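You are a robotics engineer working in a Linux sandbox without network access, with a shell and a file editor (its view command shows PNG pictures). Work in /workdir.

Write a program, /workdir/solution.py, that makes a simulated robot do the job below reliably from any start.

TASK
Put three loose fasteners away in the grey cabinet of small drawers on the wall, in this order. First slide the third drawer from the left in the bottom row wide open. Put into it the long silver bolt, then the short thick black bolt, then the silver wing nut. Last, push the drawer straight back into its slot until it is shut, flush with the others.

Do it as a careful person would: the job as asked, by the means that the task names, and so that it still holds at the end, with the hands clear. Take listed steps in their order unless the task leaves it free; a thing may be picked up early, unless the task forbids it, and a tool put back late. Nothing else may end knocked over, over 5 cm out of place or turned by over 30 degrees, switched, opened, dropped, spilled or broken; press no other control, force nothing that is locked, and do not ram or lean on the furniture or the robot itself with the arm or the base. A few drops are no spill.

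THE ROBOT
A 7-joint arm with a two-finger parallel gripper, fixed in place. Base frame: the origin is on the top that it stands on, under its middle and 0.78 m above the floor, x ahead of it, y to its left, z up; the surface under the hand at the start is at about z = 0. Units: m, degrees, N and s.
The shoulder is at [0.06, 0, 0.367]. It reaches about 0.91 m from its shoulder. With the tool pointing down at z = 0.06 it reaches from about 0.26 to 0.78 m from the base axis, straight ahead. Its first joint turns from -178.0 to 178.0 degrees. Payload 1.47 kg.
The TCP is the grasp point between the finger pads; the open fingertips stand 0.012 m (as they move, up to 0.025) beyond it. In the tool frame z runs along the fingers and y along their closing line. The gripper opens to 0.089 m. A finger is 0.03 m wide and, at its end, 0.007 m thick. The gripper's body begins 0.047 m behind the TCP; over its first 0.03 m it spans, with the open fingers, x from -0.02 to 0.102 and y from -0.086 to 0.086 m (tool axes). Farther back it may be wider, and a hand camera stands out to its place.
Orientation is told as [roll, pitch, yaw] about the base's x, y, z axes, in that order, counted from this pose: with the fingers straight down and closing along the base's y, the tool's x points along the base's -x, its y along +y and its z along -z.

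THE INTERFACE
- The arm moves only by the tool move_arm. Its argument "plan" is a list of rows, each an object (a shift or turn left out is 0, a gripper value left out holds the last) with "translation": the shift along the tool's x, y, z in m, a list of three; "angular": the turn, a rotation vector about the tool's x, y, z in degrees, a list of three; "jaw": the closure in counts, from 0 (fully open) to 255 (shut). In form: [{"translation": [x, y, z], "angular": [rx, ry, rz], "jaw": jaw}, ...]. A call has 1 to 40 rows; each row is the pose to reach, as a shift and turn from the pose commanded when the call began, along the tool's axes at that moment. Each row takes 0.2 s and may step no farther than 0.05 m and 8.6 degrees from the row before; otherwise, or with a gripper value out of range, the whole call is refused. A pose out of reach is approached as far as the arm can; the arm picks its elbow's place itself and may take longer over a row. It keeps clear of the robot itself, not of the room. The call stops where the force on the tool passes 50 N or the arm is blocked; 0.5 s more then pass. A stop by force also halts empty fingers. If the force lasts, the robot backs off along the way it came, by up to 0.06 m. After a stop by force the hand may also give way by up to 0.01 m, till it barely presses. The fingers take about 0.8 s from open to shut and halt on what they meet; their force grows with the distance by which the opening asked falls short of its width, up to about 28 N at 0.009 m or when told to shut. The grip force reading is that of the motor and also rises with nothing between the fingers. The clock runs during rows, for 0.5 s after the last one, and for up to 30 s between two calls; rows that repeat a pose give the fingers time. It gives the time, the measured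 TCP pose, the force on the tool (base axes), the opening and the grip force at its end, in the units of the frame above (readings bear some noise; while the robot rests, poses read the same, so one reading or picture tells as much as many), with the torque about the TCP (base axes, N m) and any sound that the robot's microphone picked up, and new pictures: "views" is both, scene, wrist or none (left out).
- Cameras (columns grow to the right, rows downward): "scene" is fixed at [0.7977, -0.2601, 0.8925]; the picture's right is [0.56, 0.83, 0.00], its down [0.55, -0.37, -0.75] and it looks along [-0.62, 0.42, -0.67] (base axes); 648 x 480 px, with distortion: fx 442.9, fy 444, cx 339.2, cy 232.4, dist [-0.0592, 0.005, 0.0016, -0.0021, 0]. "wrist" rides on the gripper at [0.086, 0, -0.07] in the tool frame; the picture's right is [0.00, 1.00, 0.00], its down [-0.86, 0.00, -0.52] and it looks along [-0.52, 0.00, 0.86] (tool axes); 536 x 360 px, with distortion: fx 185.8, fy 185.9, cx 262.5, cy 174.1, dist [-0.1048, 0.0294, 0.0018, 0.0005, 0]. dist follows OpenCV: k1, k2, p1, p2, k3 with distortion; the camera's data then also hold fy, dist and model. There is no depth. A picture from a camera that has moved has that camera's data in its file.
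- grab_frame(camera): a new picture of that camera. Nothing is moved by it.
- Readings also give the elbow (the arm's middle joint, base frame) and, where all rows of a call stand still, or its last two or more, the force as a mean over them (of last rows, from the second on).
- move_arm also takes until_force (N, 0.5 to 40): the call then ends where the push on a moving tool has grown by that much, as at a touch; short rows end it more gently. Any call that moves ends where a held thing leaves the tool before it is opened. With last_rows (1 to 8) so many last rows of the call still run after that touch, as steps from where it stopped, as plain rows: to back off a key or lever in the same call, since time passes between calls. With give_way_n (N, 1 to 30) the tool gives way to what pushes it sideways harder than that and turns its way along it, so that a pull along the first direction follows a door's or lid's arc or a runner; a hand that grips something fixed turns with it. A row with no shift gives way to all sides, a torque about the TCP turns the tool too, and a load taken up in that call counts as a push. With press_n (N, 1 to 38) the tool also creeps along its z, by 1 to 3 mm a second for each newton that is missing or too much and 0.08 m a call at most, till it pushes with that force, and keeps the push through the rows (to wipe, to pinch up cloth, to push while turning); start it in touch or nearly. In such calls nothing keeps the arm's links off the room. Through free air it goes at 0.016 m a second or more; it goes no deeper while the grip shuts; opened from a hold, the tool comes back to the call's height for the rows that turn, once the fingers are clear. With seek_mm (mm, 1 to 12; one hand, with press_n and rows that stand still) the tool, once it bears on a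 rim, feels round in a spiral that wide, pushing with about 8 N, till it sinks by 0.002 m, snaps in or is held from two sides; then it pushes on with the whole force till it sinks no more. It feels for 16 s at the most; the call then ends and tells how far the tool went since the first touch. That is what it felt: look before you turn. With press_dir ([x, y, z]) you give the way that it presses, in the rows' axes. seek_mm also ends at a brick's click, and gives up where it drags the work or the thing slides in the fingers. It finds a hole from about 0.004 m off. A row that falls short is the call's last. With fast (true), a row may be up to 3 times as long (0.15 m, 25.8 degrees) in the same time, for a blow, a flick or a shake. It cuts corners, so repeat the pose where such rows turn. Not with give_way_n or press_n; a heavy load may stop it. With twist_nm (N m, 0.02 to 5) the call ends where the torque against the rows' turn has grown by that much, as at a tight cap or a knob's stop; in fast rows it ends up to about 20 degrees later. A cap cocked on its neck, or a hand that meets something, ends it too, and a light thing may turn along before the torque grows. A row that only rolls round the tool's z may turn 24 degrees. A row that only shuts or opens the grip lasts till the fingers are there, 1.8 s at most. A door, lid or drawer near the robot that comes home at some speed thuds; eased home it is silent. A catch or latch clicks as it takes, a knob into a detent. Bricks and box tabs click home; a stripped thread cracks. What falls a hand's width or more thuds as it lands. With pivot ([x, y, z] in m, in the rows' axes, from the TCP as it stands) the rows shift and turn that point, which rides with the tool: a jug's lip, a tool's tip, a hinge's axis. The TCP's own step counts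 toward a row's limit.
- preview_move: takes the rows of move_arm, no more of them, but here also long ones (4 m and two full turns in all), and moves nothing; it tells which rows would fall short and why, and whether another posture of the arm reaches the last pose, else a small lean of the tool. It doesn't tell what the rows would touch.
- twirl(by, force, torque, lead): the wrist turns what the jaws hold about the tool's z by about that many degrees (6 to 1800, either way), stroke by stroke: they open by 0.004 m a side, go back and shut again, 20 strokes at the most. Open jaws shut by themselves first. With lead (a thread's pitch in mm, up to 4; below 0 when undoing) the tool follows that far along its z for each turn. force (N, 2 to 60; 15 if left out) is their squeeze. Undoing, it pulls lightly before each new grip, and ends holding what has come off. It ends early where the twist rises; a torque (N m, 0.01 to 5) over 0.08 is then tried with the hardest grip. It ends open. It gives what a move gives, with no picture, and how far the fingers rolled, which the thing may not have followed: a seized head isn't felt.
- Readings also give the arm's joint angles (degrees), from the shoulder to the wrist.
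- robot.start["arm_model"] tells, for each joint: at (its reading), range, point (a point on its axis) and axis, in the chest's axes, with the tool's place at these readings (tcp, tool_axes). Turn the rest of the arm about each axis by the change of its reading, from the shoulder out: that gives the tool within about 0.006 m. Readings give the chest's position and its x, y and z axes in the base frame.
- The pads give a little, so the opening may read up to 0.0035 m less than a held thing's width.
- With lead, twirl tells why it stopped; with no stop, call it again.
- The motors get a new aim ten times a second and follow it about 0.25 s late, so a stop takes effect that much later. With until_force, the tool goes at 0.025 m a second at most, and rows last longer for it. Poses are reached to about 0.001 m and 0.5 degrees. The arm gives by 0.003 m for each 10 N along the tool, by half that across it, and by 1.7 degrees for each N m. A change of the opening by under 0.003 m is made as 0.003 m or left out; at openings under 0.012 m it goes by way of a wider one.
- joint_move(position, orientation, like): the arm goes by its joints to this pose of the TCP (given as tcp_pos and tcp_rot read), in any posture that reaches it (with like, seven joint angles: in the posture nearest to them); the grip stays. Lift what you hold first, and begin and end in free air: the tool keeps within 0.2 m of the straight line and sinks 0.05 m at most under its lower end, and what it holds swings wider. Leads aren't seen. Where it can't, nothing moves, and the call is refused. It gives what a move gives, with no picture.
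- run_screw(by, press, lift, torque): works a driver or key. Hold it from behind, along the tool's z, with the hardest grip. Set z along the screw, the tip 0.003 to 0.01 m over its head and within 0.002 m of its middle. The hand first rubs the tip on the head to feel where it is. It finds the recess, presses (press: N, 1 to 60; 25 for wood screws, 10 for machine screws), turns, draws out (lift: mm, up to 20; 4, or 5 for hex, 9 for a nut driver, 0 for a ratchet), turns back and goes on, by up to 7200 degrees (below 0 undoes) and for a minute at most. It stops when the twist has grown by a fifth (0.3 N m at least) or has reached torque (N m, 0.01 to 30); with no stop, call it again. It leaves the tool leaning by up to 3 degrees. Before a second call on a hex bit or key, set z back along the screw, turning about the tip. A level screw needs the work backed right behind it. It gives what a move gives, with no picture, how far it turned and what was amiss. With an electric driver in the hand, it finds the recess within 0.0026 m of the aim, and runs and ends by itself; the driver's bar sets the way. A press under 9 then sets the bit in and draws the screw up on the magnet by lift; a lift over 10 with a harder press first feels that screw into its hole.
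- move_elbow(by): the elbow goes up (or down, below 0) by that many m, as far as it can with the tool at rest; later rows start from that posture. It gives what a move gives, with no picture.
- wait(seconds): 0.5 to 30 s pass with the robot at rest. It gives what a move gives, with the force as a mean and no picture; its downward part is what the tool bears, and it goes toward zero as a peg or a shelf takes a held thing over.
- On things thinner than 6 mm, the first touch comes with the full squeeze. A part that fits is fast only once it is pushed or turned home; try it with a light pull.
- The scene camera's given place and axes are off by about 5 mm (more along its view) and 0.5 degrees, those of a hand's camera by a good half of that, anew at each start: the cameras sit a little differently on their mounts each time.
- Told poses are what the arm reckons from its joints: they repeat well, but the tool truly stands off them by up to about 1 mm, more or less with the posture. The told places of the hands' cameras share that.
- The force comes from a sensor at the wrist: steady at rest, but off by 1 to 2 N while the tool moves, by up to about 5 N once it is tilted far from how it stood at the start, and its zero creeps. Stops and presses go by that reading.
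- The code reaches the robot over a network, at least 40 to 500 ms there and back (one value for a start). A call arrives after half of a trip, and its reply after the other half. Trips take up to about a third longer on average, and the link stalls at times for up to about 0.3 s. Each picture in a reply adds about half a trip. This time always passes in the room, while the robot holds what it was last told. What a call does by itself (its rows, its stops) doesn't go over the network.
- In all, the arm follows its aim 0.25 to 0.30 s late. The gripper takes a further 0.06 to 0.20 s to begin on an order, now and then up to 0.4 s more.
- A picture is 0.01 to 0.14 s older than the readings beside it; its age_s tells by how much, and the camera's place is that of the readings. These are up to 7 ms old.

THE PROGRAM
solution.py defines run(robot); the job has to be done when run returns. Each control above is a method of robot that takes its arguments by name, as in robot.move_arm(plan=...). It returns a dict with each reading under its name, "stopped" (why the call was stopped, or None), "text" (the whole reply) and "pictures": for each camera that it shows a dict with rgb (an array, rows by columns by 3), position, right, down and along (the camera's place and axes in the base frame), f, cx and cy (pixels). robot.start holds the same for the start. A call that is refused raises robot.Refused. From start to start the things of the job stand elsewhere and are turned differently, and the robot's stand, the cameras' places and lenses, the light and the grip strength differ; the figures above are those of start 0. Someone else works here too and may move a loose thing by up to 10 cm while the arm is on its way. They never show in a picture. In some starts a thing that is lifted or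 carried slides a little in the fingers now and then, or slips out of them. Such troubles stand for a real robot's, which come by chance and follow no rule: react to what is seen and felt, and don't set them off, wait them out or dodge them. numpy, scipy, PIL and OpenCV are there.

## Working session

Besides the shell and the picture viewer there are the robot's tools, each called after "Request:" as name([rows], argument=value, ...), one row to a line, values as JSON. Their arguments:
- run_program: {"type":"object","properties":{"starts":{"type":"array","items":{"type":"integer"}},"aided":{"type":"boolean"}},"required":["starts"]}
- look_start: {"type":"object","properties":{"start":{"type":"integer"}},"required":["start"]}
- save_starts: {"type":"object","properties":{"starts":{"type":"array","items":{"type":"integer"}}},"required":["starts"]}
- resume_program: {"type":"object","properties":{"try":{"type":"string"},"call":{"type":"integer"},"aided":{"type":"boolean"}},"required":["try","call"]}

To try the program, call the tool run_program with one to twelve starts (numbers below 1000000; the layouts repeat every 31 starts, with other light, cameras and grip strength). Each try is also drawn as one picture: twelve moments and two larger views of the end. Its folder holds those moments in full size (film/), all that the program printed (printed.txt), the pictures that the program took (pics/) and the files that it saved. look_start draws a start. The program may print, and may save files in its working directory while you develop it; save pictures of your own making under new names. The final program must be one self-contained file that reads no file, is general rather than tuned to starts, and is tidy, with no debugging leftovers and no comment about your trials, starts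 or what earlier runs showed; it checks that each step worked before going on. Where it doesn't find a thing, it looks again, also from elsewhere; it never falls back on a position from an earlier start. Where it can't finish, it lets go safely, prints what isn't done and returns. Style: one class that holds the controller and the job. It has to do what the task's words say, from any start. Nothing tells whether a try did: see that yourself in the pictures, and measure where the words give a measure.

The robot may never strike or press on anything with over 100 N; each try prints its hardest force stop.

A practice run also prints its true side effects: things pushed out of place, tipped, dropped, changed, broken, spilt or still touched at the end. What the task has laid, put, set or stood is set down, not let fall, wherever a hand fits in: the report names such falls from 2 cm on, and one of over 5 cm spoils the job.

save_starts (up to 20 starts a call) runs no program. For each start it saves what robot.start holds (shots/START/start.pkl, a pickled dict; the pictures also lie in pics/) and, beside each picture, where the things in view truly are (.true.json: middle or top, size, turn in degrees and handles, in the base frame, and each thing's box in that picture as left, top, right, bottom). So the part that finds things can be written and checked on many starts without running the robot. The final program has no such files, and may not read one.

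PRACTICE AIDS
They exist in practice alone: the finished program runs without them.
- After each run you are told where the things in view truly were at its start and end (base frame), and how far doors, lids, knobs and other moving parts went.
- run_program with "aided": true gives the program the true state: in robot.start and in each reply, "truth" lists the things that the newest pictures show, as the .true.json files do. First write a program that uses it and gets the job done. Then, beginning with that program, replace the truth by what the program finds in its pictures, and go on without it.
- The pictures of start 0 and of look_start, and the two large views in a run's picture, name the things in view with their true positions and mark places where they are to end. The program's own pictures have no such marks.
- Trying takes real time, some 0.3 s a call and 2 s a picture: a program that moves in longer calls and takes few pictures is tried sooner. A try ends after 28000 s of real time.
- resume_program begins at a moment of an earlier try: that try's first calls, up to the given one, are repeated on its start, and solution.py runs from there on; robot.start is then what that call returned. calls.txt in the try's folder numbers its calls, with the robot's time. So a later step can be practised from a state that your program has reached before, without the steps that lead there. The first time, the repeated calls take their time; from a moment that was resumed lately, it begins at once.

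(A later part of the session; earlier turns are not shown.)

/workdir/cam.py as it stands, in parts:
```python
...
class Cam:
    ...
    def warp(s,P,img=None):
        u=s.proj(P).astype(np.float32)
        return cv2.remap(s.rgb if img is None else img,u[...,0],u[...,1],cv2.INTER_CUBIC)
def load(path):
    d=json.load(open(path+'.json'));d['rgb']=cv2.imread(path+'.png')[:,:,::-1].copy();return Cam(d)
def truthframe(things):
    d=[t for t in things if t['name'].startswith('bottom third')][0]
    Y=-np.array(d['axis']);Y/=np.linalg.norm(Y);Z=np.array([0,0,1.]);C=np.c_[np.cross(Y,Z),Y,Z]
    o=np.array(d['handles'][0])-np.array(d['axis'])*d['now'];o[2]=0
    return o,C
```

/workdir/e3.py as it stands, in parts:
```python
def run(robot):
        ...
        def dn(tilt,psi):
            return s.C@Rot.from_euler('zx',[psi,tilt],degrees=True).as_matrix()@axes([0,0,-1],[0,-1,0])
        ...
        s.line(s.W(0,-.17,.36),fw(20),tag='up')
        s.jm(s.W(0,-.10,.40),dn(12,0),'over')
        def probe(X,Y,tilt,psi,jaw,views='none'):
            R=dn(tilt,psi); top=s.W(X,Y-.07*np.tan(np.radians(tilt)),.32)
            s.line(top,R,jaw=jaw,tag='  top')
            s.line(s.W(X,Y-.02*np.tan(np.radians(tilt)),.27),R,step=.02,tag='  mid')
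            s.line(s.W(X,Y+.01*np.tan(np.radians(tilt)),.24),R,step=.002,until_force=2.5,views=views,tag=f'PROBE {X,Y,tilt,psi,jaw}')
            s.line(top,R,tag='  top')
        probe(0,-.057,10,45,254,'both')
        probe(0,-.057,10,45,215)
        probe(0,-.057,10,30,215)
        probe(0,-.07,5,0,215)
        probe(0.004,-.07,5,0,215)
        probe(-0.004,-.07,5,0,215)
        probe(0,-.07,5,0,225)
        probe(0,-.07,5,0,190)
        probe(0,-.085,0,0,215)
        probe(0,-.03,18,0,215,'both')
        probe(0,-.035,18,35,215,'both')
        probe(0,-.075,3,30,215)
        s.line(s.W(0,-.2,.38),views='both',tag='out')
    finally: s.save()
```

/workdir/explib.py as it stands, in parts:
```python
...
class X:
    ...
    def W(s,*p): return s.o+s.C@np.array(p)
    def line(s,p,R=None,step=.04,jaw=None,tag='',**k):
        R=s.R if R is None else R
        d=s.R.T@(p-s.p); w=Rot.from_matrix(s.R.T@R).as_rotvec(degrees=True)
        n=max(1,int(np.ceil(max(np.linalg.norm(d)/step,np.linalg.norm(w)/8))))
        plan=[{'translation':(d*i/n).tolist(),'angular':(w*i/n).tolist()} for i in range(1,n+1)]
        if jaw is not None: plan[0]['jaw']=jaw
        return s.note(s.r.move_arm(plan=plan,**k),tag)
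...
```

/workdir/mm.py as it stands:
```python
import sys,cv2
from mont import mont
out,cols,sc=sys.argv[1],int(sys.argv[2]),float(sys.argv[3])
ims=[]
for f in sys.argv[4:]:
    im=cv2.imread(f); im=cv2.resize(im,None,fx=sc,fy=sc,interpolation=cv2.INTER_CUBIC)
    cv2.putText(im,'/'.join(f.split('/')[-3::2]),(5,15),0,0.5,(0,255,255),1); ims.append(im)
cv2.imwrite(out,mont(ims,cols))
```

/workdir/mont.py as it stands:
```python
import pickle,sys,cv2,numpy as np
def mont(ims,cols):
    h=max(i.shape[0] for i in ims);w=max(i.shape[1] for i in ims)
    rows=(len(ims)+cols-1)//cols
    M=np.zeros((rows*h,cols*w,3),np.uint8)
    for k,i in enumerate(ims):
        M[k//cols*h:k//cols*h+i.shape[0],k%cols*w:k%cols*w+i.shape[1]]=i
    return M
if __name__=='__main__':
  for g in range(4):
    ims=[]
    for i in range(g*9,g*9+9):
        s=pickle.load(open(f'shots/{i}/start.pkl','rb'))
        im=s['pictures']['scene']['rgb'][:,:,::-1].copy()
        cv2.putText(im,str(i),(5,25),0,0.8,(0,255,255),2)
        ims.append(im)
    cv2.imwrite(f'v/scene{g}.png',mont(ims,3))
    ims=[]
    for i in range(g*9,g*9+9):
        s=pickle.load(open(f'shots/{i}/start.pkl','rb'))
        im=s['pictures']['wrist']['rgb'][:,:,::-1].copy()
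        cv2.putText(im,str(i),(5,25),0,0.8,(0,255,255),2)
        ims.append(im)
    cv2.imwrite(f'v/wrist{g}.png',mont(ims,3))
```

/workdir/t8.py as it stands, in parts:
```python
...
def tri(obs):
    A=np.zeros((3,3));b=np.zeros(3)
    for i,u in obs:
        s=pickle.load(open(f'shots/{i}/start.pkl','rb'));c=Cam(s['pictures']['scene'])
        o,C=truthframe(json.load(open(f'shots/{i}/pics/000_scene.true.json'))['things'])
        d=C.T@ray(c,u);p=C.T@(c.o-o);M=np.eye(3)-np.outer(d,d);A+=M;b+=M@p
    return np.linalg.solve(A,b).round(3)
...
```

View /workdir/v/scene0.png

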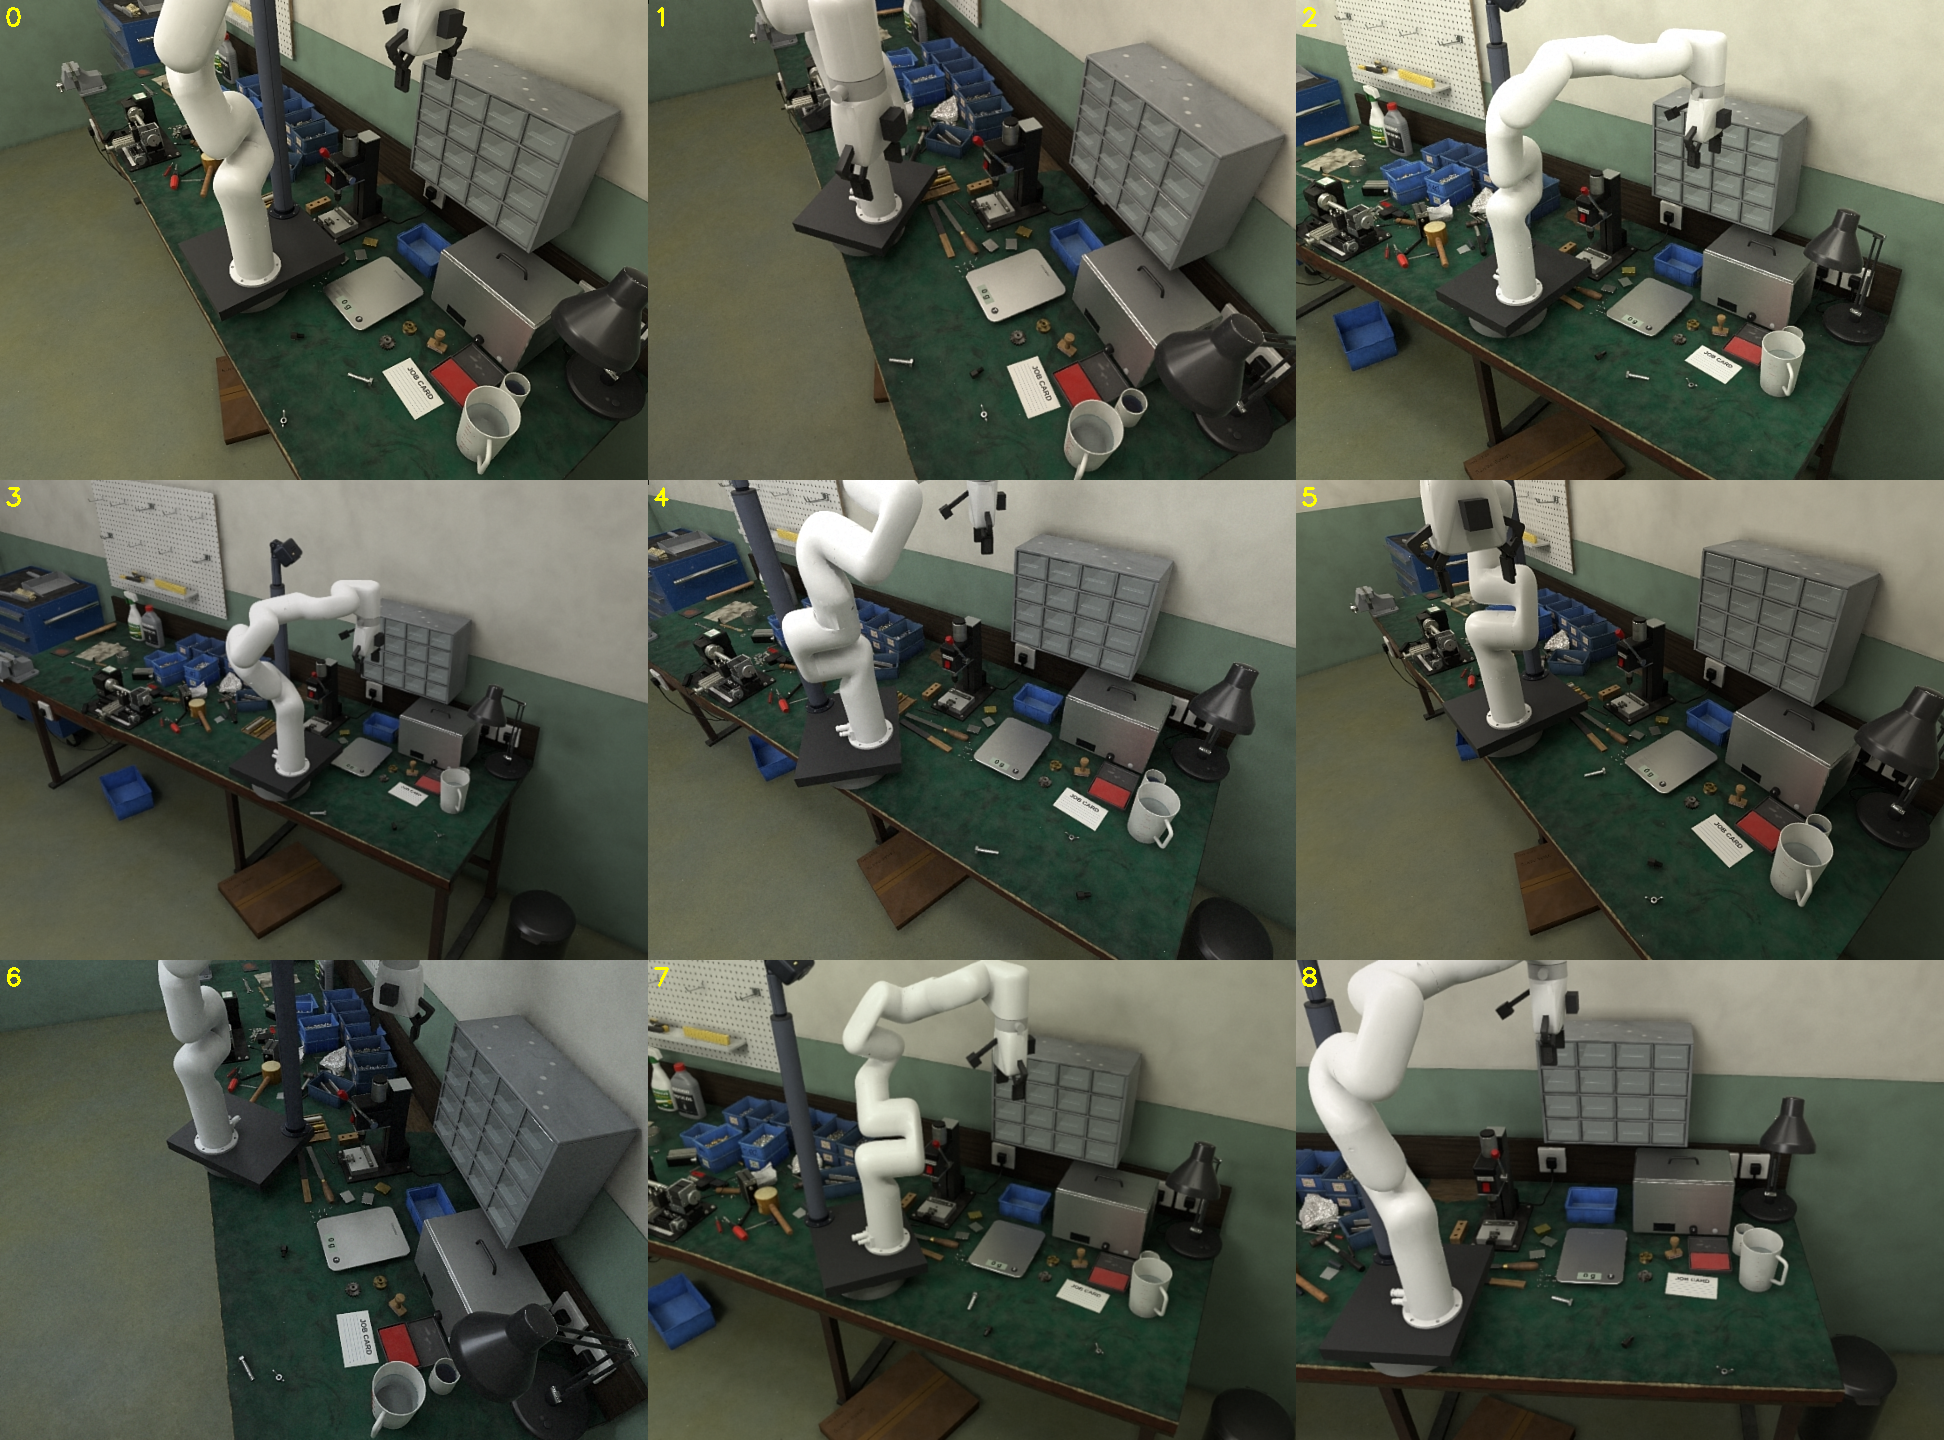

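View /workdir/v/wrist0.png

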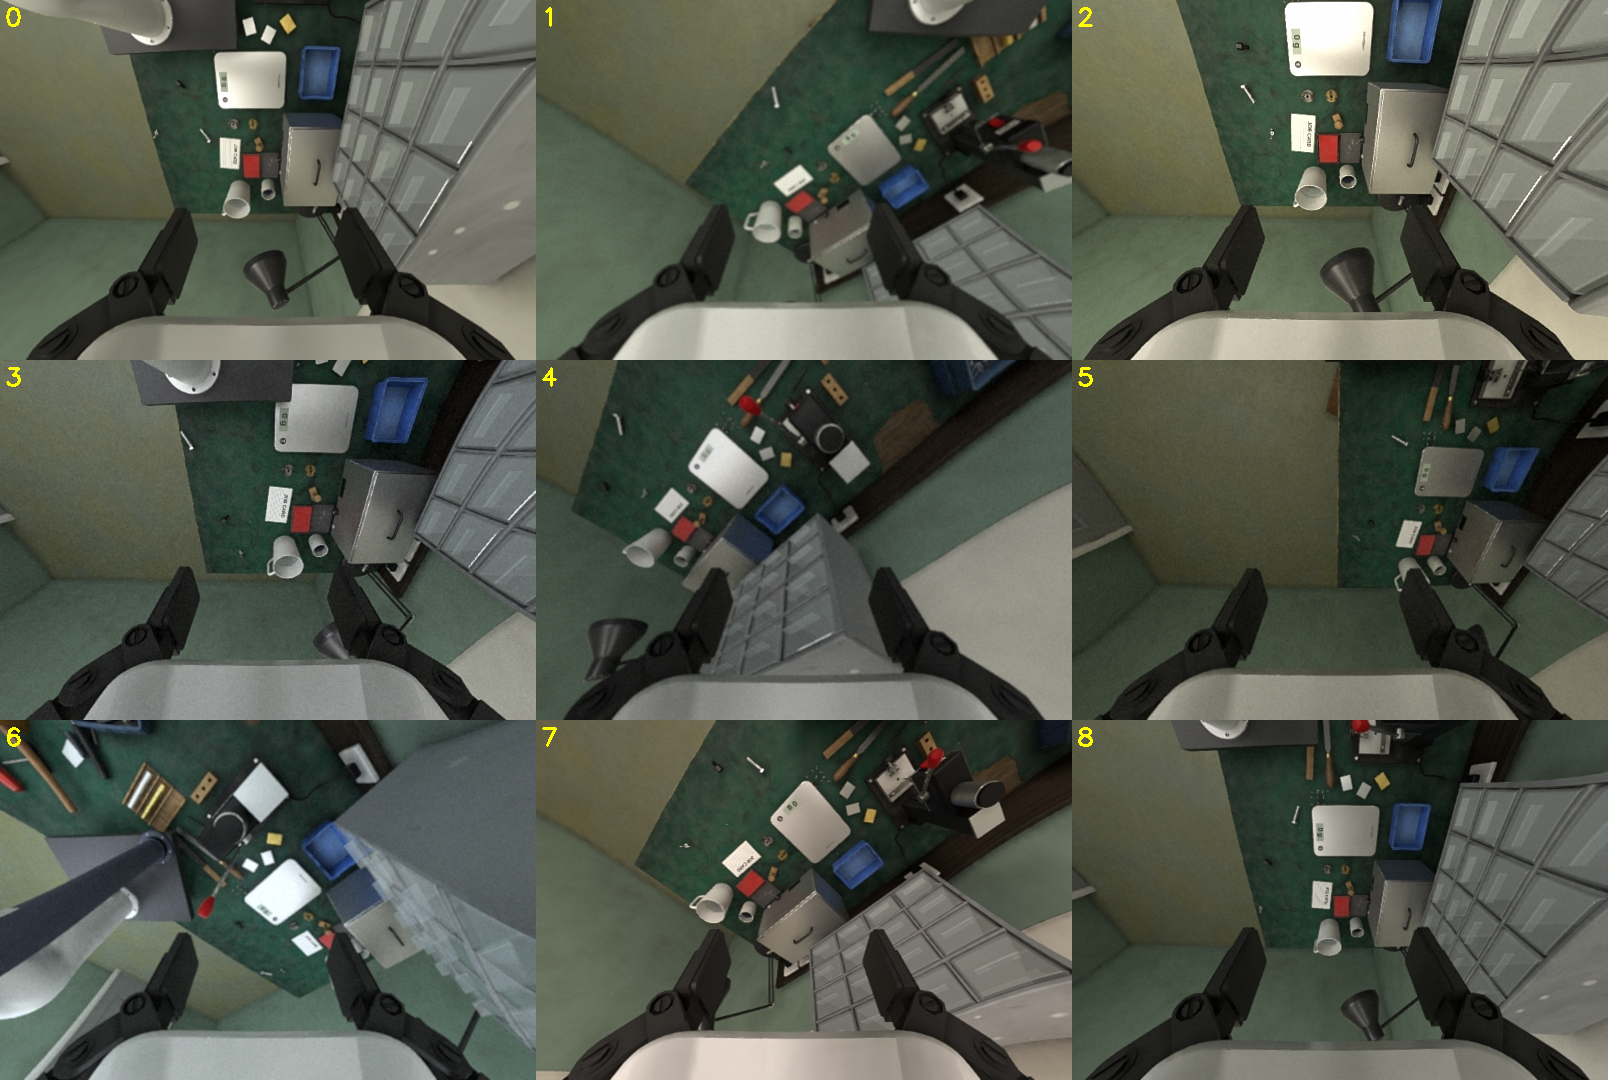

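```bash
cd /workdir && cat > t9.py <<'E'
from cam import *
from mont import mont
ims=[]
for i in range(40):
    s=pickle.load(open(f'shots/{i}/start.pkl','rb'))
    T=json.load(open(f'shots/{i}/pics/000_scene.true.json'))['things']+json.load(open(f'shots/{i}/pics/000_wrist.true.json'))['things']
    try:o,C=truthframe(T)
    except Exception as e: print(i,'no truth'); continue
    c=Cam(s['pictures']['scene'])
    X,Z=np.meshgrid(np.arange(-.32,.22,.0025),np.arange(.57,.17,-.0025))
    P=o+np.stack([X,X*0+.013,Z],-1)@C.T
    im=c.warp(P)[:,:,::-1].copy()
    cv2.putText(im,str(i),(5,15),0,0.5,(0,255,255),1)
    ims.append(im)
    print(i,(C.T@(c.o-o)).round(2),end=' ')
cv2.imwrite('v/rect.png',mont(ims,8))
E
python3 t9.py
```

```text
0 [ 0.48 -0.73  0.89] 1 [ 0.52 -0.59  0.97] 2 [ 0.7  -1.39  1.14] 3 [ 0.99 -1.95  1.49] 4 [ 0.28 -0.95  0.87] 5 [ 0.47 -0.83  0.78] 6 [ 0.57 -0.46  0.99] 7 [ 0.43 -1.56  1.24] 8 [ 0.07 -1.38  1.  ] 9 [ 0.15 -1.    0.88] 10 [ 0.21 -0.7   1.04] 11 [ 0.21 -0.82  0.9 ] 12 [-0.33 -0.95  0.85] 13 [-0.27 -2.15  1.42] 14 [ 0.13 -1.29  1.07] 15 [ 0.32 -0.94  0.88] 16 [ 0.22 -0.96  0.88] 17 [ 0.37 -0.99  0.81] 18 [ 0.43 -0.59  1.08] 19 [ 0.63 -1.99  1.5 ] 20 [ 0.91 -0.41  0.77] 21 [ 0.59 -0.84  1.3 ] 22 [-0.16 -0.97  0.86] 23 [ 0.5  -0.83  0.8 ] 24 [ 0.59 -0.38  0.84] 25 [ 0.17 -1.01  0.81] 26 [-0.33 -1.24  0.93] 27 [ 0.02 -0.97  0.82] 28 [ 1.15 -1.73  1.35] 29 [ 0.52 -0.82  1.35] 30 [-0.64 -1.59  1.23] 31 [ 0.39 -0.69  0.99] 32 [ 0.51 -0.58  0.99] 33 [ 0.09 -0.9   0.82] 34 [ 0.23 -1.71  1.3 ] 35 [-0.19 -0.84  1.  ] 36 [-0.18 -0.88  1.01] 37 [ 0.56 -0.68  0.9 ] 38 [ 0.54 -1.54  1.2 ] 39 [ 0.11 -1.06  0.85] 
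```

View /workdir/v/rect.png

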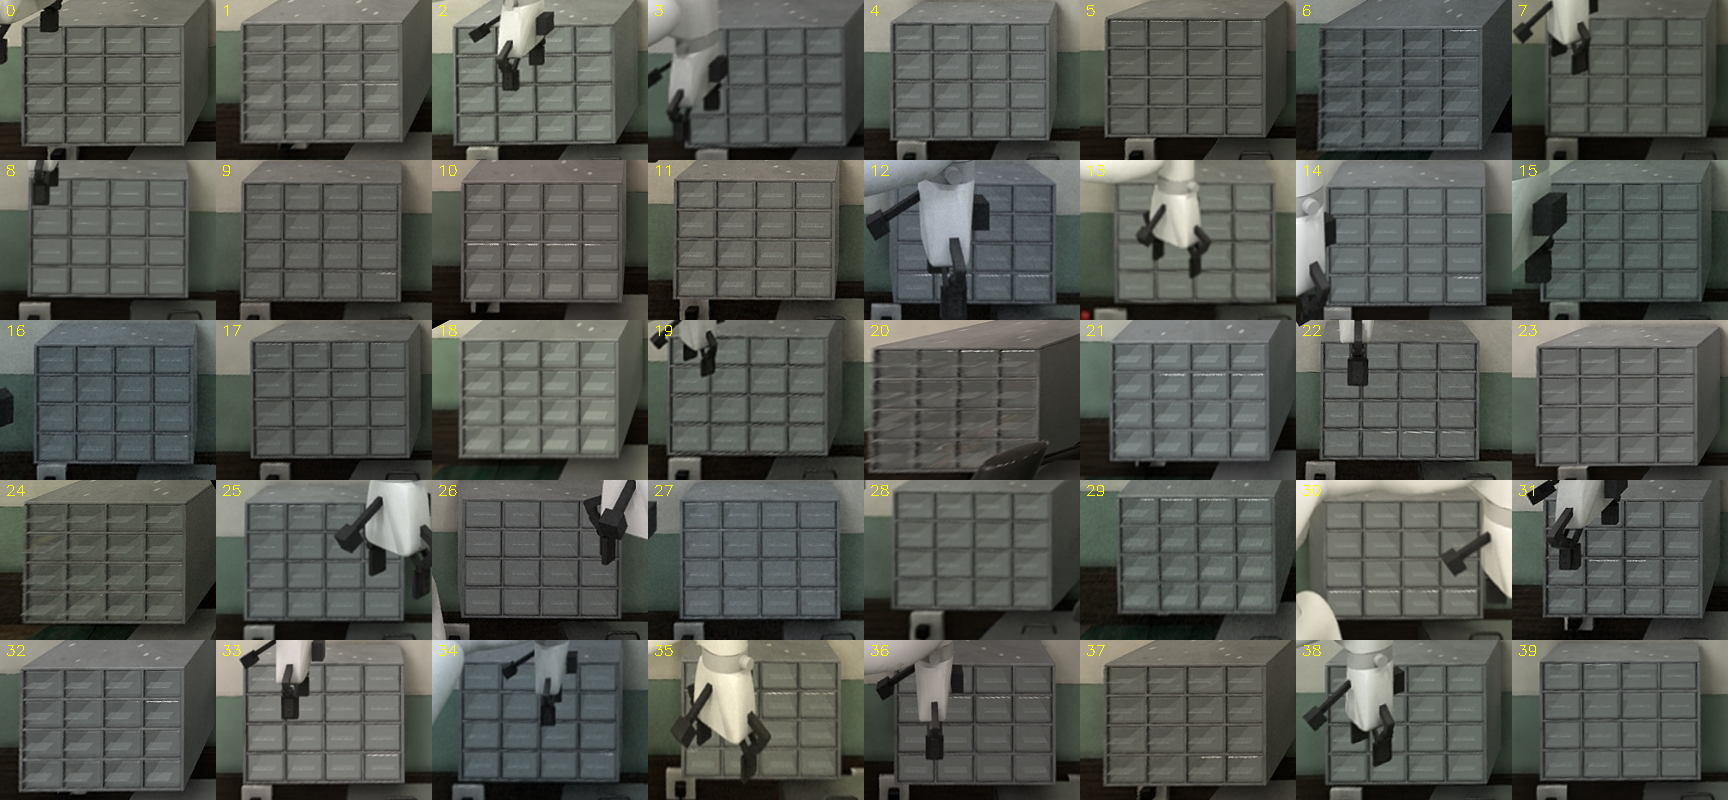

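```bash
cd /workdir && cat > t10.py <<'E'
from cam import *
import time,sys
from scipy.ndimage import uniform_filter1d
PX,PZ,Z0=.097,.073,.219
def flat(c,blur):
    g=np.log(cv2.GaussianBlur(c.rgb.astype(np.float32).mean(2),(0,0),blur)+8)
    h,w=g.shape; m=60
    K=np.array([[c.f[0],0,c.c[0]],[0,c.f[1],c.c[1]],[0,0,1]]);K2=K.copy();K2[:2,2]+=m
    mx,my=cv2.initUndistortRectifyMap(K,c.k,None,K2,(w+2*m,h+2*m),cv2.CV_32FC1)
    return cv2.remap(g,mx,my,cv2.INTER_LINEAR,borderValue=np.nan),K2@c.M
def search(c,yaws,xr,yr,dx=PX/24,dy=.006,blur=1.,org=np.array([.06,0,0]),cl=.08):
    g,KM=flat(c,blur)
    nx=int((xr[1]-xr[0])/dx);ny=int((yr[1]-yr[0])/dy)
    zs=Z0+PZ/6*np.arange(-1,26)
    out=[]
    for yaw in yaws:
        ex=np.array([np.cos(yaw),np.sin(yaw),0]);ey=np.array([-np.sin(yaw),np.cos(yaw),0])
        L=np.empty((27,ny,nx),np.float32)
        for j,z in enumerate(zs):
            H=KM@np.c_[ex*dx,ey*dy,org+ex*xr[0]+ey*yr[0]+[0,0,z]-c.o]
            L[j]=cv2.warpPerspective(g,H,(nx,ny),flags=cv2.INTER_LINEAR|cv2.WARP_INVERSE_MAP,borderValue=np.nan)
        Ys=yr[0]+dy*np.arange(ny)
        def ridge(a,m,b): return np.nan_to_num(np.clip(np.minimum(a,b)-m,-cl,cl))
        h=ridge(L[0:25:6],L[1:26:6],L[2:27:6]).mean(0)-np.maximum(ridge(L[3:22:6],L[4:23:6],L[5:24:6]),0).mean(0)
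        Lc=L[[j for j in range(2,25) if j%6 in (3,4,5)]]
        v=np.zeros((ny,nx),np.float32); r=ridge(Lc[...,:-6],Lc[...,3:-3],Lc[...,6:]); v[:,3:-3]=r.mean(0)
        p=np.zeros((ny,nx),np.float32); p[:,3:-3]=np.maximum(r,0).mean(0)
        n=nx-96
        hs=uniform_filter1d(h,96,axis=1)[:,48:48+n]
        vs=sum(w*v[:,24*k:24*k+n] for k,w in enumerate((.5,1,1,1,.5)))/4
        ps=sum(p[:,24*k+j:24*k+j+n] for k in range(4) for j in (8,12,16))/12
        S=(hs+vs-ps+np.minimum(hs,vs-ps))/cl/3
        S[(c.o-org)@ey>Ys-.1]=-1
        i,j=np.unravel_index(S.argmax(),S.shape)
        out.append((S[i,j],yaw,org+ex*(xr[0]+dx*j+2.5*PX)+ey*(Ys[i]-.013)))
    out.sort(key=lambda t:-t[0])
    return out
if __name__=='__main__':
  for i in range(40):
    s=pickle.load(open(f'shots/{i}/start.pkl','rb'))
    T=json.load(open(f'shots/{i}/pics/000_scene.true.json'))['things']+json.load(open(f'shots/{i}/pics/000_wrist.true.json'))['things']
    o,C=truthframe(T); y0=np.arctan2(C[1,0],C[0,0])
    t=time.time()
    out=search(Cam(s['pictures']['scene']),np.radians(np.arange(-179,180,3)),(-.75,.85),(.28,.8))
    b=out[0]; alt=[a for a in out if np.linalg.norm(a[2]-o)>.15 or abs(np.angle(np.exp(1j*(a[1]-y0))))>.3][0]
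    print(i,'%.2f alt %.2f dyaw %.1f'%(b[0],alt[0],np.degrees(b[1]-y0)),(C.T@(b[2]-o)*1000).round()[:2],'%.1fs'%(time.time()-t))
E
python3 t10.py
```

```text
0 0.40 alt 0.02 dyaw 1.0 [  3. -10.] 1.2s
1 0.08 alt 0.02 dyaw 1.0 [-0.  3.] 1.2s
2 0.30 alt 0.01 dyaw 1.0 [-9. -9.] 1.2s
3 0.16 alt -0.03 dyaw 1.0 [ 36. -19.] 1.2s
4 0.39 alt 0.08 dyaw 1.0 [-5.  9.] 1.3s
5 0.44 alt 0.02 dyaw 1.0 [-21.  27.] 1.2s
6 0.21 alt 0.01 dyaw 1.0 [ 26. -21.] 1.2s
7 0.35 alt 0.01 dyaw 1.0 [ 6. 28.] 1.4s
8 0.46 alt 0.03 dyaw 1.0 [-4. 32.] 1.4s
9 0.50 alt 0.02 dyaw 1.0 [-5.  5.] 1.3s
10 0.31 alt 0.03 dyaw -2.0 [1. 5.] 1.2s
11 0.51 alt 0.01 dyaw 1.0 [-10.  15.] 1.3s
12 0.19 alt 0.19 dyaw 1.0 [194.   0.] 1.2s
13 0.11 alt 0.10 dyaw 1.0 [16.  9.] 1.2s
14 0.40 alt 0.01 dyaw 1.0 [  7. -14.] 1.2s
15 0.36 alt 0.01 dyaw 1.0 [5. 7.] 1.3s
16 0.39 alt 0.02 dyaw -2.0 [16. -8.] 1.3s
17 0.51 alt 0.05 dyaw 4.0 [11. 22.] 1.4s
18 0.17 alt 0.03 dyaw 1.0 [-7. 14.] 1.4s
19 0.49 alt 0.01 dyaw 1.0 [-31.  33.] 1.3s
20 0.05 alt 0.05 dyaw 124.0 [ -675. -1363.] 1.3s
21 0.15 alt 0.05 dyaw 1.0 [6. 8.] 1.3s
22 0.42 alt 0.02 dyaw 1.0 [-13.  17.] 1.3s
23 0.33 alt 0.04 dyaw 1.0 [ 10. -22.] 1.3s
24 0.17 alt 0.01 dyaw 1.0 [ 17. -10.] 1.2s
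25 0.27 alt 0.10 dyaw 1.0 [-96.   7.] 1.3s
26 0.45 alt 0.07 dyaw 1.0 [ 6. 28.] 1.2s
27 0.54 alt 0.04 dyaw 1.0 [ 8. 29.] 1.1s
28 0.48 alt 0.09 dyaw 1.0 [-36.  58.] 1.1s
29 0.21 alt 0.02 dyaw 1.0 [23.  1.] 1.1s
30 0.48 alt 0.04 dyaw 1.0 [-2. 16.] 1.1s
31 0.22 alt 0.02 dyaw 1.0 [ 6. 14.] 1.2s
32 0.25 alt 0.01 dyaw 1.0 [ 16. -27.] 1.2s
33 0.38 alt 0.04 dyaw 1.0 [-1.  3.] 1.1s
34 0.29 alt 0.01 dyaw 1.0 [-1. 11.] 1.2s
35 0.02 alt 0.02 dyaw 109.0 [-708. -588.] 1.2s
36 0.19 alt 0.01 dyaw 1.0 [ 4. -3.] 1.2s
37 0.27 alt 0.01 dyaw 1.0 [ 5. -9.] 1.3s
38 0.12 alt 0.01 dyaw 1.0 [ 6. -8.] 1.3s
39 0.48 alt 0.11 dyaw 1.0 [-3. 14.] 1.3s
```

```bash
cd /workdir && sed -n 1,60p e2.py | cut -c1-170; grep -h PROBE runs/005_start27/printed.txt runs/006_start22/printed.txt | cut -c1-150
```

```text
def run(robot):
    s=X(robot); s.frame()
    try:
        def fw(pitch): 
            a=np.radians(pitch); return s.C@axes([0,np.cos(a),-np.sin(a)],[0,0,1])
        def dn(tilt,xdir): 
            a=np.radians(tilt); return s.C@axes([0,np.sin(a),-np.cos(a)],xdir)
        c=s.st['pictures']['scene']
        p=c['position']+.42*c['along']-.06*c['down']+.1*c['right']
        d=p-c['position'];d/=np.linalg.norm(d)
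        s.jm(p,axes(np.cross(d,c['right']),d),'g1'); s.pic('scene','g1')
        s.jaw(200,views='both')
        s.jaw(225,views='both')
        s.jaw(255,views='both')
        s.jm(s.W(-.0,-.15,.36),fw(10),'view1')
        s.line(s.W(0,-.04,.264),fw(10),jaw=45,views='both',tag='pre')
        s.line(s.W(0,.01,.264),fw(10),views='both',tag='touch',until_force=4,step=.004)
        s.line(s.p-s.C[:,1]*.009,fw(10),tag='back')
        s.jaw(255,views='both')
        p0=s.p.copy()
        s.line(p0-s.C[:,1]*.05,fw(10),step=.005,views='both',tag='pull')
        s.line(p0-s.C[:,1]*.11,fw(10),step=.005,views='both',tag='pull')
        s.line(p0-s.C[:,1]*.135,fw(10),step=.002,views='both',tag='pull',until_force=8)
        s.jaw(45,views='both')
        s.line(s.p-s.C[:,1]*.04,views='both',tag='away')
        s.line(s.W(0,-.17,.36),fw(20),views='both',tag='up')
        s.jm(s.W(0,-.10,.42),dn(12,[0,-1,0]),'over'); s.pic('wrist');s.pic('scene')
        s.line(s.W(0,-.075,.33),views='both',jaw=215,tag='over2')
        s.line(s.W(0,-.055,.235),step=.004,until_force=3,views='both',tag='in')
        s.line(s.W(0,-.075,.35),views='both',tag='out')
        s.line(s.W(0,-.25,.35),dn(0,[0,-1,0]),jaw=0,views='both',tag='out')
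        for t in s.st['truth']:
            if t['name'] in('bolt','black bolt','wing nut'):
                p=np.array(t['centre']);
                s.line(np.r_[p[:2],.16],views='wrist',tag=t['name'])
                s.line(np.r_[p[:2],.045],views='wrist',tag=t['name'])
    finally: s.save()
PROBE (0, -0.057, 10, 45, 254) 30.4 [ 2.000e-04 -5.770e-02  2.575e-01] F [-0.2, -0.1, 0.9] None T [0.02, -0.02, 0.0] w 0.0 22.9 [36 27  5 94  7 53 81]
PROBE (0, -0.057, 10, 45, 215) 37.5 [ 2.000e-04 -5.830e-02  2.596e-01] F [-0.4, 0.4, 0.5] None T [-0.01, -0.01, -0.01] w 0.0139 0.1 [36 27  5 95  7 52
PROBE (0, -0.057, 10, 30, 215) 43.8 [-1.000e-04 -5.780e-02  2.595e-01] F [-0.1, 0.0, 0.3] None T [-0.02, 0.01, -0.01] w 0.0139 0.0 [37 27  3 94  8 53 
PROBE (0, -0.07, 5, 0, 215) 50.9 [-1.000e-04 -7.030e-02  2.582e-01] F [-0.3, -0.2, 0.2] None T [0.03, 0.0, 0.0] w 0.0139 0.0 [ 42  28  -2  92   6  57 
PROBE (0.004, -0.07, 5, 0, 215) 57.1 [ 0.0039 -0.0704  0.2594] F [-0.4, 0.0, 0.3] None T [0.0, -0.01, -0.01] w 0.0139 0.1 [ 42  28  -2  92   6  57 126
PROBE (-0.004, -0.07, 5, 0, 215) 63.2 [-0.0037 -0.0706  0.2591] F [-0.2, 0.0, 0.5] None T [0.0, 0.01, 0.0] w 0.0139 0.1 [ 42  27  -2  93   6  57 126] 
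PROBE (0, -0.07, 5, 0, 225) 70.1 [ 0.0005 -0.071   0.258 ] F [-0.3, -0.1, 0.5] None T [0.01, 0.02, 0.0] w 0.0109 0.1 [ 42  27  -2  93   6  57 126] sto
PROBE (0, -0.07, 5, 0, 190) 76.2 [ 2.000e-04 -7.110e-02  2.601e-01] F [-0.8, 0.3, 0.2] None T [0.0, -0.04, 0.0] w 0.0228 0.0 [ 42  27  -2  92   6  57 
PROBE (0, -0.085, 0, 0, 215) 83.1 [ 0.0004 -0.0844  0.2578] F [-0.7, 0.0, 0.7] None T [-0.01, -0.04, 0.0] w 0.0136 0.0 [ 43  28  -4  90   2  61 128] s
PROBE (0, -0.03, 18, 0, 215) 89.4 [ 0.0004 -0.0331  0.2609] F [-0.8, 0.4, 0.4] None T [-0.06, -0.06, -0.01] w 0.0139 0.2 [ 38  27   2  96  18  47 119]
PROBE (0, -0.035, 18, 35, 215) 96.1 [ 0.0007 -0.0392  0.2651] F [-0.1, 0.4, 0.4] None T [-0.08, 0.02, -0.01] w 0.0139 0.0 [34 26  6 97 16 47 85] stopp
PROBE (0, -0.075, 3, 30, 215) 102.8 [ 0.0003 -0.0752  0.2575] F [-0.1, 0.1, 0.6] None T [0.0, 0.02, -0.01] w 0.0139 0.0 [39 28  1 91  2 59 99] stopped
```

```bash
cd /workdir && python3 - <<'E'
s=open('e3.py').read()
a=s.index("        probe(0,-.057,10,45,254"); b=s.index("        s.line(s.W(0,-.2,.38)")
new='''        s.line(s.W(0,-.09,.36),dn(10,90))
        probe(0,-.05,6,90,200,'both')
        probe(0,-.03,14,90,215,'both')
        probe(0,-.02,18,90,215,'both')
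        probe(0,-.015,20,90,215)
        probe(0,-.025,14,90,215)
        probe(0,-.045,4,90,190)
        probe(0,-.07,0,90,190)
        probe(0,-.076,0,90,200)
        probe(0,-.082,0,90,200)
        probe(0,-.084,-5,90,200,'both')
        probe(0.018,-.07,0,90,190)
        probe(-0.018,-.07,0,90,190)
'''
open('e4.py','w').write(s[:a]+new+s[b:])
E
cat kin.py explib.py e4.py > solution.py
```

```text
(no output)
```

Request:
run_program(starts=[22], aided=true)

```text
start 22: the program ran to its end; ended at 101 s after 60 calls; force stops 4, the hardest at 53 N; side effects: none; picture: runs/007_start22/film.png
truly, at the start (base frame, m): bottom third small parts cabinet drawer middle [0.519, 0.551, 0.249], slid to 0.0 (shut 0.0, open 0.125); bolt middle [0.38, -0.017, 0.009], turned -53.0 degrees; black bolt middle [0.421, -0.082, 0.008], turned -176.0 degrees; wing nut middle [0.753, -0.005, 0.01], turned 132.0 degrees; drill lever middle [0.195, 0.286, 0.263], turned to -0.0 degrees (shut 0.0, open 72.0); top left small parts cabinet drawer middle [0.324, 0.551, 0.468], slid to 0.0 (shut 0.0, open 0.125); top second small parts cabinet drawer middle [0.421, 0.551, 0.468], slid to 0.0 (shut 0.0, open 0.125)
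truly, at the end (base frame, m): bottom third small parts cabinet drawer middle [0.519, 0.426, 0.249], slid to 0.1248 (shut 0.0, open 0.125); bolt middle [0.38, -0.017, 0.009], turned -53.0 degrees; bottom third small parts cabinet drawer inside top [0.519, 0.428, 0.232], turned 0.0 degrees; black bolt middle [0.421, -0.082, 0.008], turned -176.0 degrees; wing nut middle [0.753, -0.005, 0.01], turned 132.0 degrees; second third small parts cabinet drawer middle [0.519, 0.551, 0.395], slid to 0.0 (shut 0.0, open 0.125); third third small parts cabinet drawer middle [0.519, 0.551, 0.322], slid to 0.0 (shut 0.0, open 0.125); top third small parts cabinet drawer middle [0.519, 0.551, 0.468], slid to 0.0 (shut 0.0, open 0.125); bath lid middle [0.66, 0.442, 0.196], turned 0.0 degrees; second right small parts cabinet drawer middle [0.616, 0.551, 0.395], slid to 0.0 (shut 0.0, open 0.125); second second small parts cabinet drawer middle [0.421, 0.551, 0.395], slid to 0.0 (shut 0.0, open 0.125); third right small parts cabinet drawer middle [0.616, 0.551, 0.322], slid to 0.0 (shut 0.0, open 0.125); third second small parts cabinet drawer middle [0.421, 0.551, 0.322], slid to 0.0 (shut 0.0, open 0.125); top right small parts cabinet drawer middle [0.616, 0.551, 0.468], slid to 0.0 (shut 0.0, open 0.125); top second small parts cabinet drawer middle [0.421, 0.551, 0.468], slid to 0.0 (shut 0.0, open 0.125); bottom right small parts cabinet drawer middle [0.616, 0.551, 0.249], slid to 0.0 (shut 0.0, open 0.125)
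truly, parts that move: bottom third small parts cabinet drawer slides from 0 (shut) to 125 (open) mm: 0 at the start, 0 to 124.8 on the way, 124.8 at the end; drill lever turns from 0 (shut) to 72 (open) degrees: -0 at the start, -0 to -0 on the way, -0 at the end; top left small parts cabinet drawer slides from 0 (shut) to 125 (open) mm: 0 at the start, 0 to 0 on the way, 0 at the end; top second small parts cabinet drawer slides from 0 (shut) to 125 (open) mm: 0 at the start, 0 to 0 on the way, 0 at the end; second third small parts cabinet drawer slides from 0 (shut) to 125 (open) mm: 0 at the start, 0 to 0 on the way, 0 at the end; third third small parts cabinet drawer slides from 0 (shut) to 125 (open) mm: 0 at the start, 0 to 0 on the way, 0 at the end; second right small parts cabinet drawer slides from 0 (shut) to 125 (open) mm: 0 at the start, 0 to 0 on the way, 0 at the end; second second small parts cabinet drawer slides from 0 (shut) to 125 (open) mm: 0 at the start, 0 to 0 on the way, 0 at the end
 the force on the tool  []
  top 74.4 [-0.0008 -0.0771  0.3201] F [0.2, 0.1, -0.3] None T [-0.01, 0.03, 0.0] w 0.0189 0.0 [34 26  9 83 -4 71 43]  []
  top 75.4 [ 0.001  -0.0812  0.3201] F [0.0, 0.0, -0.2] None T [0.0, 0.02, -0.01] w 0.0189 0.1 [33 26  9 84 -4 70 42]  []
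  mid 76.8 [-0.0003 -0.0825  0.2712] F [-0.2, -0.1, 0.0] None T [0.04, -0.03, -0.01] w 0.0189 0.0 [33 28  8 88 -4 64 43]  []
PROBE (0, -0.082, 0, 90, 200) 78.5 [-0.0008 -0.0819  0.2671] F [-0.2, 0.6, 0.2] None T [0.0, 0.01, 0.0] w 0.0184 0.0 [33 28  8 89 -4 64 43] stopped in row 4: the force on the tool  []
  top 79.7 [-0.0004 -0.0827  0.3197] F [-0.1, 0.2, -0.1] None T [-0.02, 0.0, -0.01] w 0.0189 0.0 [33 26  9 84 -4 70 42]  []
  top 80.9 [ 2.00e-04 -7.79e-02  3.21e-01] F [0.1, 0.0, -0.3] None T [0.02, 0.02, 0.0] w 0.0189 0.1 [36 30  8 77 -8 76 45]  []
  mid 82.3 [ 0.0006 -0.0827  0.2698] F [0.0, 0.2, -0.1] None T [-0.01, 0.01, -0.01] w 0.0189 0.1 [36 31  8 84 -8 69 46]  []
PROBE (0, -0.084, -5, 90, 200) 84.3 [ 0.0007 -0.082   0.2617] F [0.0, 0.3, 0.3] None T [0.0, 0.03, 0.0] w 0.0189 0.0 [36 32  7 84 -8 68 46] stopped in row 6: the force on the tool  []
  top 85.9 [-0.0008 -0.0791  0.3199] F [0.2, 0.1, -0.4] None T [-0.01, 0.03, 0.0] w 0.0189 0.1 [36 29  8 78 -8 76 45]  []
  top 87.4 [ 0.0189 -0.0703  0.3207] F [-0.1, 0.2, 0.0] None T [-0.02, 0.01, 0.0] w 0.0228 0.1 [34 31  8 76 -5 73 43]  []
  mid 88.8 [ 0.0175 -0.0699  0.2701] F [0.0, 0.1, -0.1] None T [-0.01, 0.0, 0.0] w 0.0228 0.0 [34 33  8 82 -5 66 42]  []
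PROBE (0.018, -0.07, 0, 90, 190) 91.3 [ 0.0176 -0.0695  0.2581] F [0.2, -0.1, 0.6] None T [-0.01, 0.04, 0.0] w 0.0228 0.0 [34 33  8 83 -5 64 43] stopped in row 8: the force on the tool  []
  top 92.7 [ 0.0181 -0.0701  0.3199] F [0.0, 0.1, -0.4] None T [-0.02, 0.0, 0.0] w 0.0228 0.1 [34 31  8 76 -5 73 42]  []
  top 93.8 [-0.0186 -0.07    0.3205] F [0.1, -0.1, -0.2] None T [0.02, 0.04, 0.0] w 0.0228 0.0 [35 25  9 86 -4 70 45]  []
  mid 95.3 [-0.018  -0.0695  0.2698] F [-0.2, 0.2, -0.2] None T [-0.03, -0.03, 0.01] w 0.0228 0.2 [35 27  9 90 -5 63 45]  []
PROBE (-0.018, -0.07, 0, 90, 190) 97.8 [-0.0171 -0.0697  0.2578] F [0.0, 0.0, 0.3] None T [-0.01, 0.03, 0.0] w 0.0228 0.2 [35 28  9 91 -5 61 46] stopped in row 9: the force on the tool  []
  top 99.2 [-0.0189 -0.0703  0.3201] F [0.0, 0.1, -0.1] None T [0.0, 0.01, 0.0] w 0.0228 0.0 [35 24  9 86 -4 70 44]  []
out 100.8 [-3.000e-04 -2.003e-01  3.798e-01] F [0.5, 0.0, -0.3] None T [0.01, 0.09, 0.01] w 0.0228 0.1 [25 10  6 96 -1 74 31]  []
```

```bash
cd /workdir && grep -A0 -h -E "PROBE|stopped" runs/007_start22/printed.txt | cut -c1-190; ls runs/007_start22/pics; python3 mm.py v/a.png 2 1.2 $(ls runs/007_start22/pics/*scene.png | sed -n 2,5p)
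```

```text
PROBE (0, -0.05, 6, 90, 200) 31.9 [ 0.0036 -0.0511  0.2936] F [-0.1, 0.1, -0.1] None T [-0.04, 0.0, -0.01] w 0.0196 0.5 [32 25 10 92  4 54 38] stopped in row 3: the force on the tool  []
--
PROBE (0, -0.03, 14, 90, 215) 37.4 [ 0.0029 -0.0371  0.2941] F [-0.8, -1.2, 1.5] None T [0.11, -0.02, 0.02] w 0.0136 0.2 [28 24 13 96 11 47 32] stopped in row 3: the force on the tool  []
--
PROBE (0, -0.02, 18, 90, 215) 42.5 [ 0.0038 -0.0294  0.2951] F [-0.5, -1.4, 0.8] None T [-0.04, -0.08, -0.04] w 0.0133 0.0 [26 23 15 99 16 43 28] stopped in row 3: the force on the tool  []
--
  mid 47.7 [ 0.0039 -0.0286  0.2949] F [0.1, -3.2, 0.8] None T [0.11, 0.04, 0.04] w 0.0136 0.0 [25 23 16 99 17 42 26] stopped in row 3: the force on the tool  []
PROBE (0, -0.015, 20, 90, 215) 48.8 [ 0.0036 -0.028   0.296 ] F [-0.4, -1.8, 0.8] None T [0.09, -0.01, 0.01] w 0.0109 0.1 [26 24 15 98 16 43 28] stopped in row 2: the force on the tool  []
--
PROBE (0, -0.025, 14, 90, 215) 55.6 [ 0.0039 -0.0337  0.2965] F [-0.4, -2.2, 1.7] None T [0.11, 0.06, 0.08] w 0.0136 0.0 [28 24 14 96 10 47 33] stopped in row 2: the force on the tool  []
--
  mid 59.4 [ 3.000e-04 -5.020e-02  3.021e-01] F [-0.9, -2.5, 0.9] None T [0.2, -0.02, 0.06] w 0.0224 0.1 [33 29 10 83 -1 66 42] stopped in row 3: the force on the tool  []
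PROBE (0, -0.045, 4, 90, 190) 60.8 [ 2.00e-04 -5.02e-02  3.02e-01] F [-0.2, -1.0, 0.5] None T [0.09, 0.0, 0.02] w 0.0228 0.1 [33 29 10 83 -1 65 42] stopped in row 3: the force on the tool  [
--
PROBE (0, -0.07, 0, 90, 190) 66.8 [ 2.000e-04 -6.960e-02  2.577e-01] F [-0.1, 0.2, 0.2] None T [-0.02, 0.02, -0.01] w 0.0228 0.1 [34 31  8 87 -5 63 44] stopped in row 8: the force on the too
--
PROBE (0, -0.076, 0, 90, 200) 73.2 [ 0.0003 -0.0754  0.2604] F [-0.1, 0.3, 0.1] None T [0.02, 0.0, 0.0] w 0.0189 0.1 [34 30  8 88 -5 63 44] stopped in row 7: the force on the tool  []
--
PROBE (0, -0.082, 0, 90, 200) 78.5 [-0.0008 -0.0819  0.2671] F [-0.2, 0.6, 0.2] None T [0.0, 0.01, 0.0] w 0.0184 0.0 [33 28  8 89 -4 64 43] stopped in row 4: the force on the tool  []
--
PROBE (0, -0.084, -5, 90, 200) 84.3 [ 0.0007 -0.082   0.2617] F [0.0, 0.3, 0.3] None T [0.0, 0.03, 0.0] w 0.0189 0.0 [36 32  7 84 -8 68 46] stopped in row 6: the force on the tool  []
--
PROBE (0.018, -0.07, 0, 90, 190) 91.3 [ 0.0176 -0.0695  0.2581] F [0.2, -0.1, 0.6] None T [-0.01, 0.04, 0.0] w 0.0228 0.0 [34 33  8 83 -5 64 43] stopped in row 8: the force on the tool  []
--
PROBE (-0.018, -0.07, 0, 90, 190) 97.8 [-0.0171 -0.0697  0.2578] F [0.0, 0.0, 0.3] None T [-0.01, 0.03, 0.0] w 0.0228 0.2 [35 28  9 91 -5 61 46] stopped in row 9: the force on the tool  []
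000_scene.json
000_scene.png
000_wrist.json
000_wrist.png
018_scene.json
018_scene.png
018_wrist.json
018_wrist.png
022_scene.json
022_scene.png
022_wrist.json
022_wrist.png
026_scene.json
026_scene.png
026_wrist.json
026_wrist.png
061_scene.json
061_scene.png
061_wrist.json
061_wrist.png
073_scene.json
073_scene.png
073_wrist.json
073_wrist.png
```

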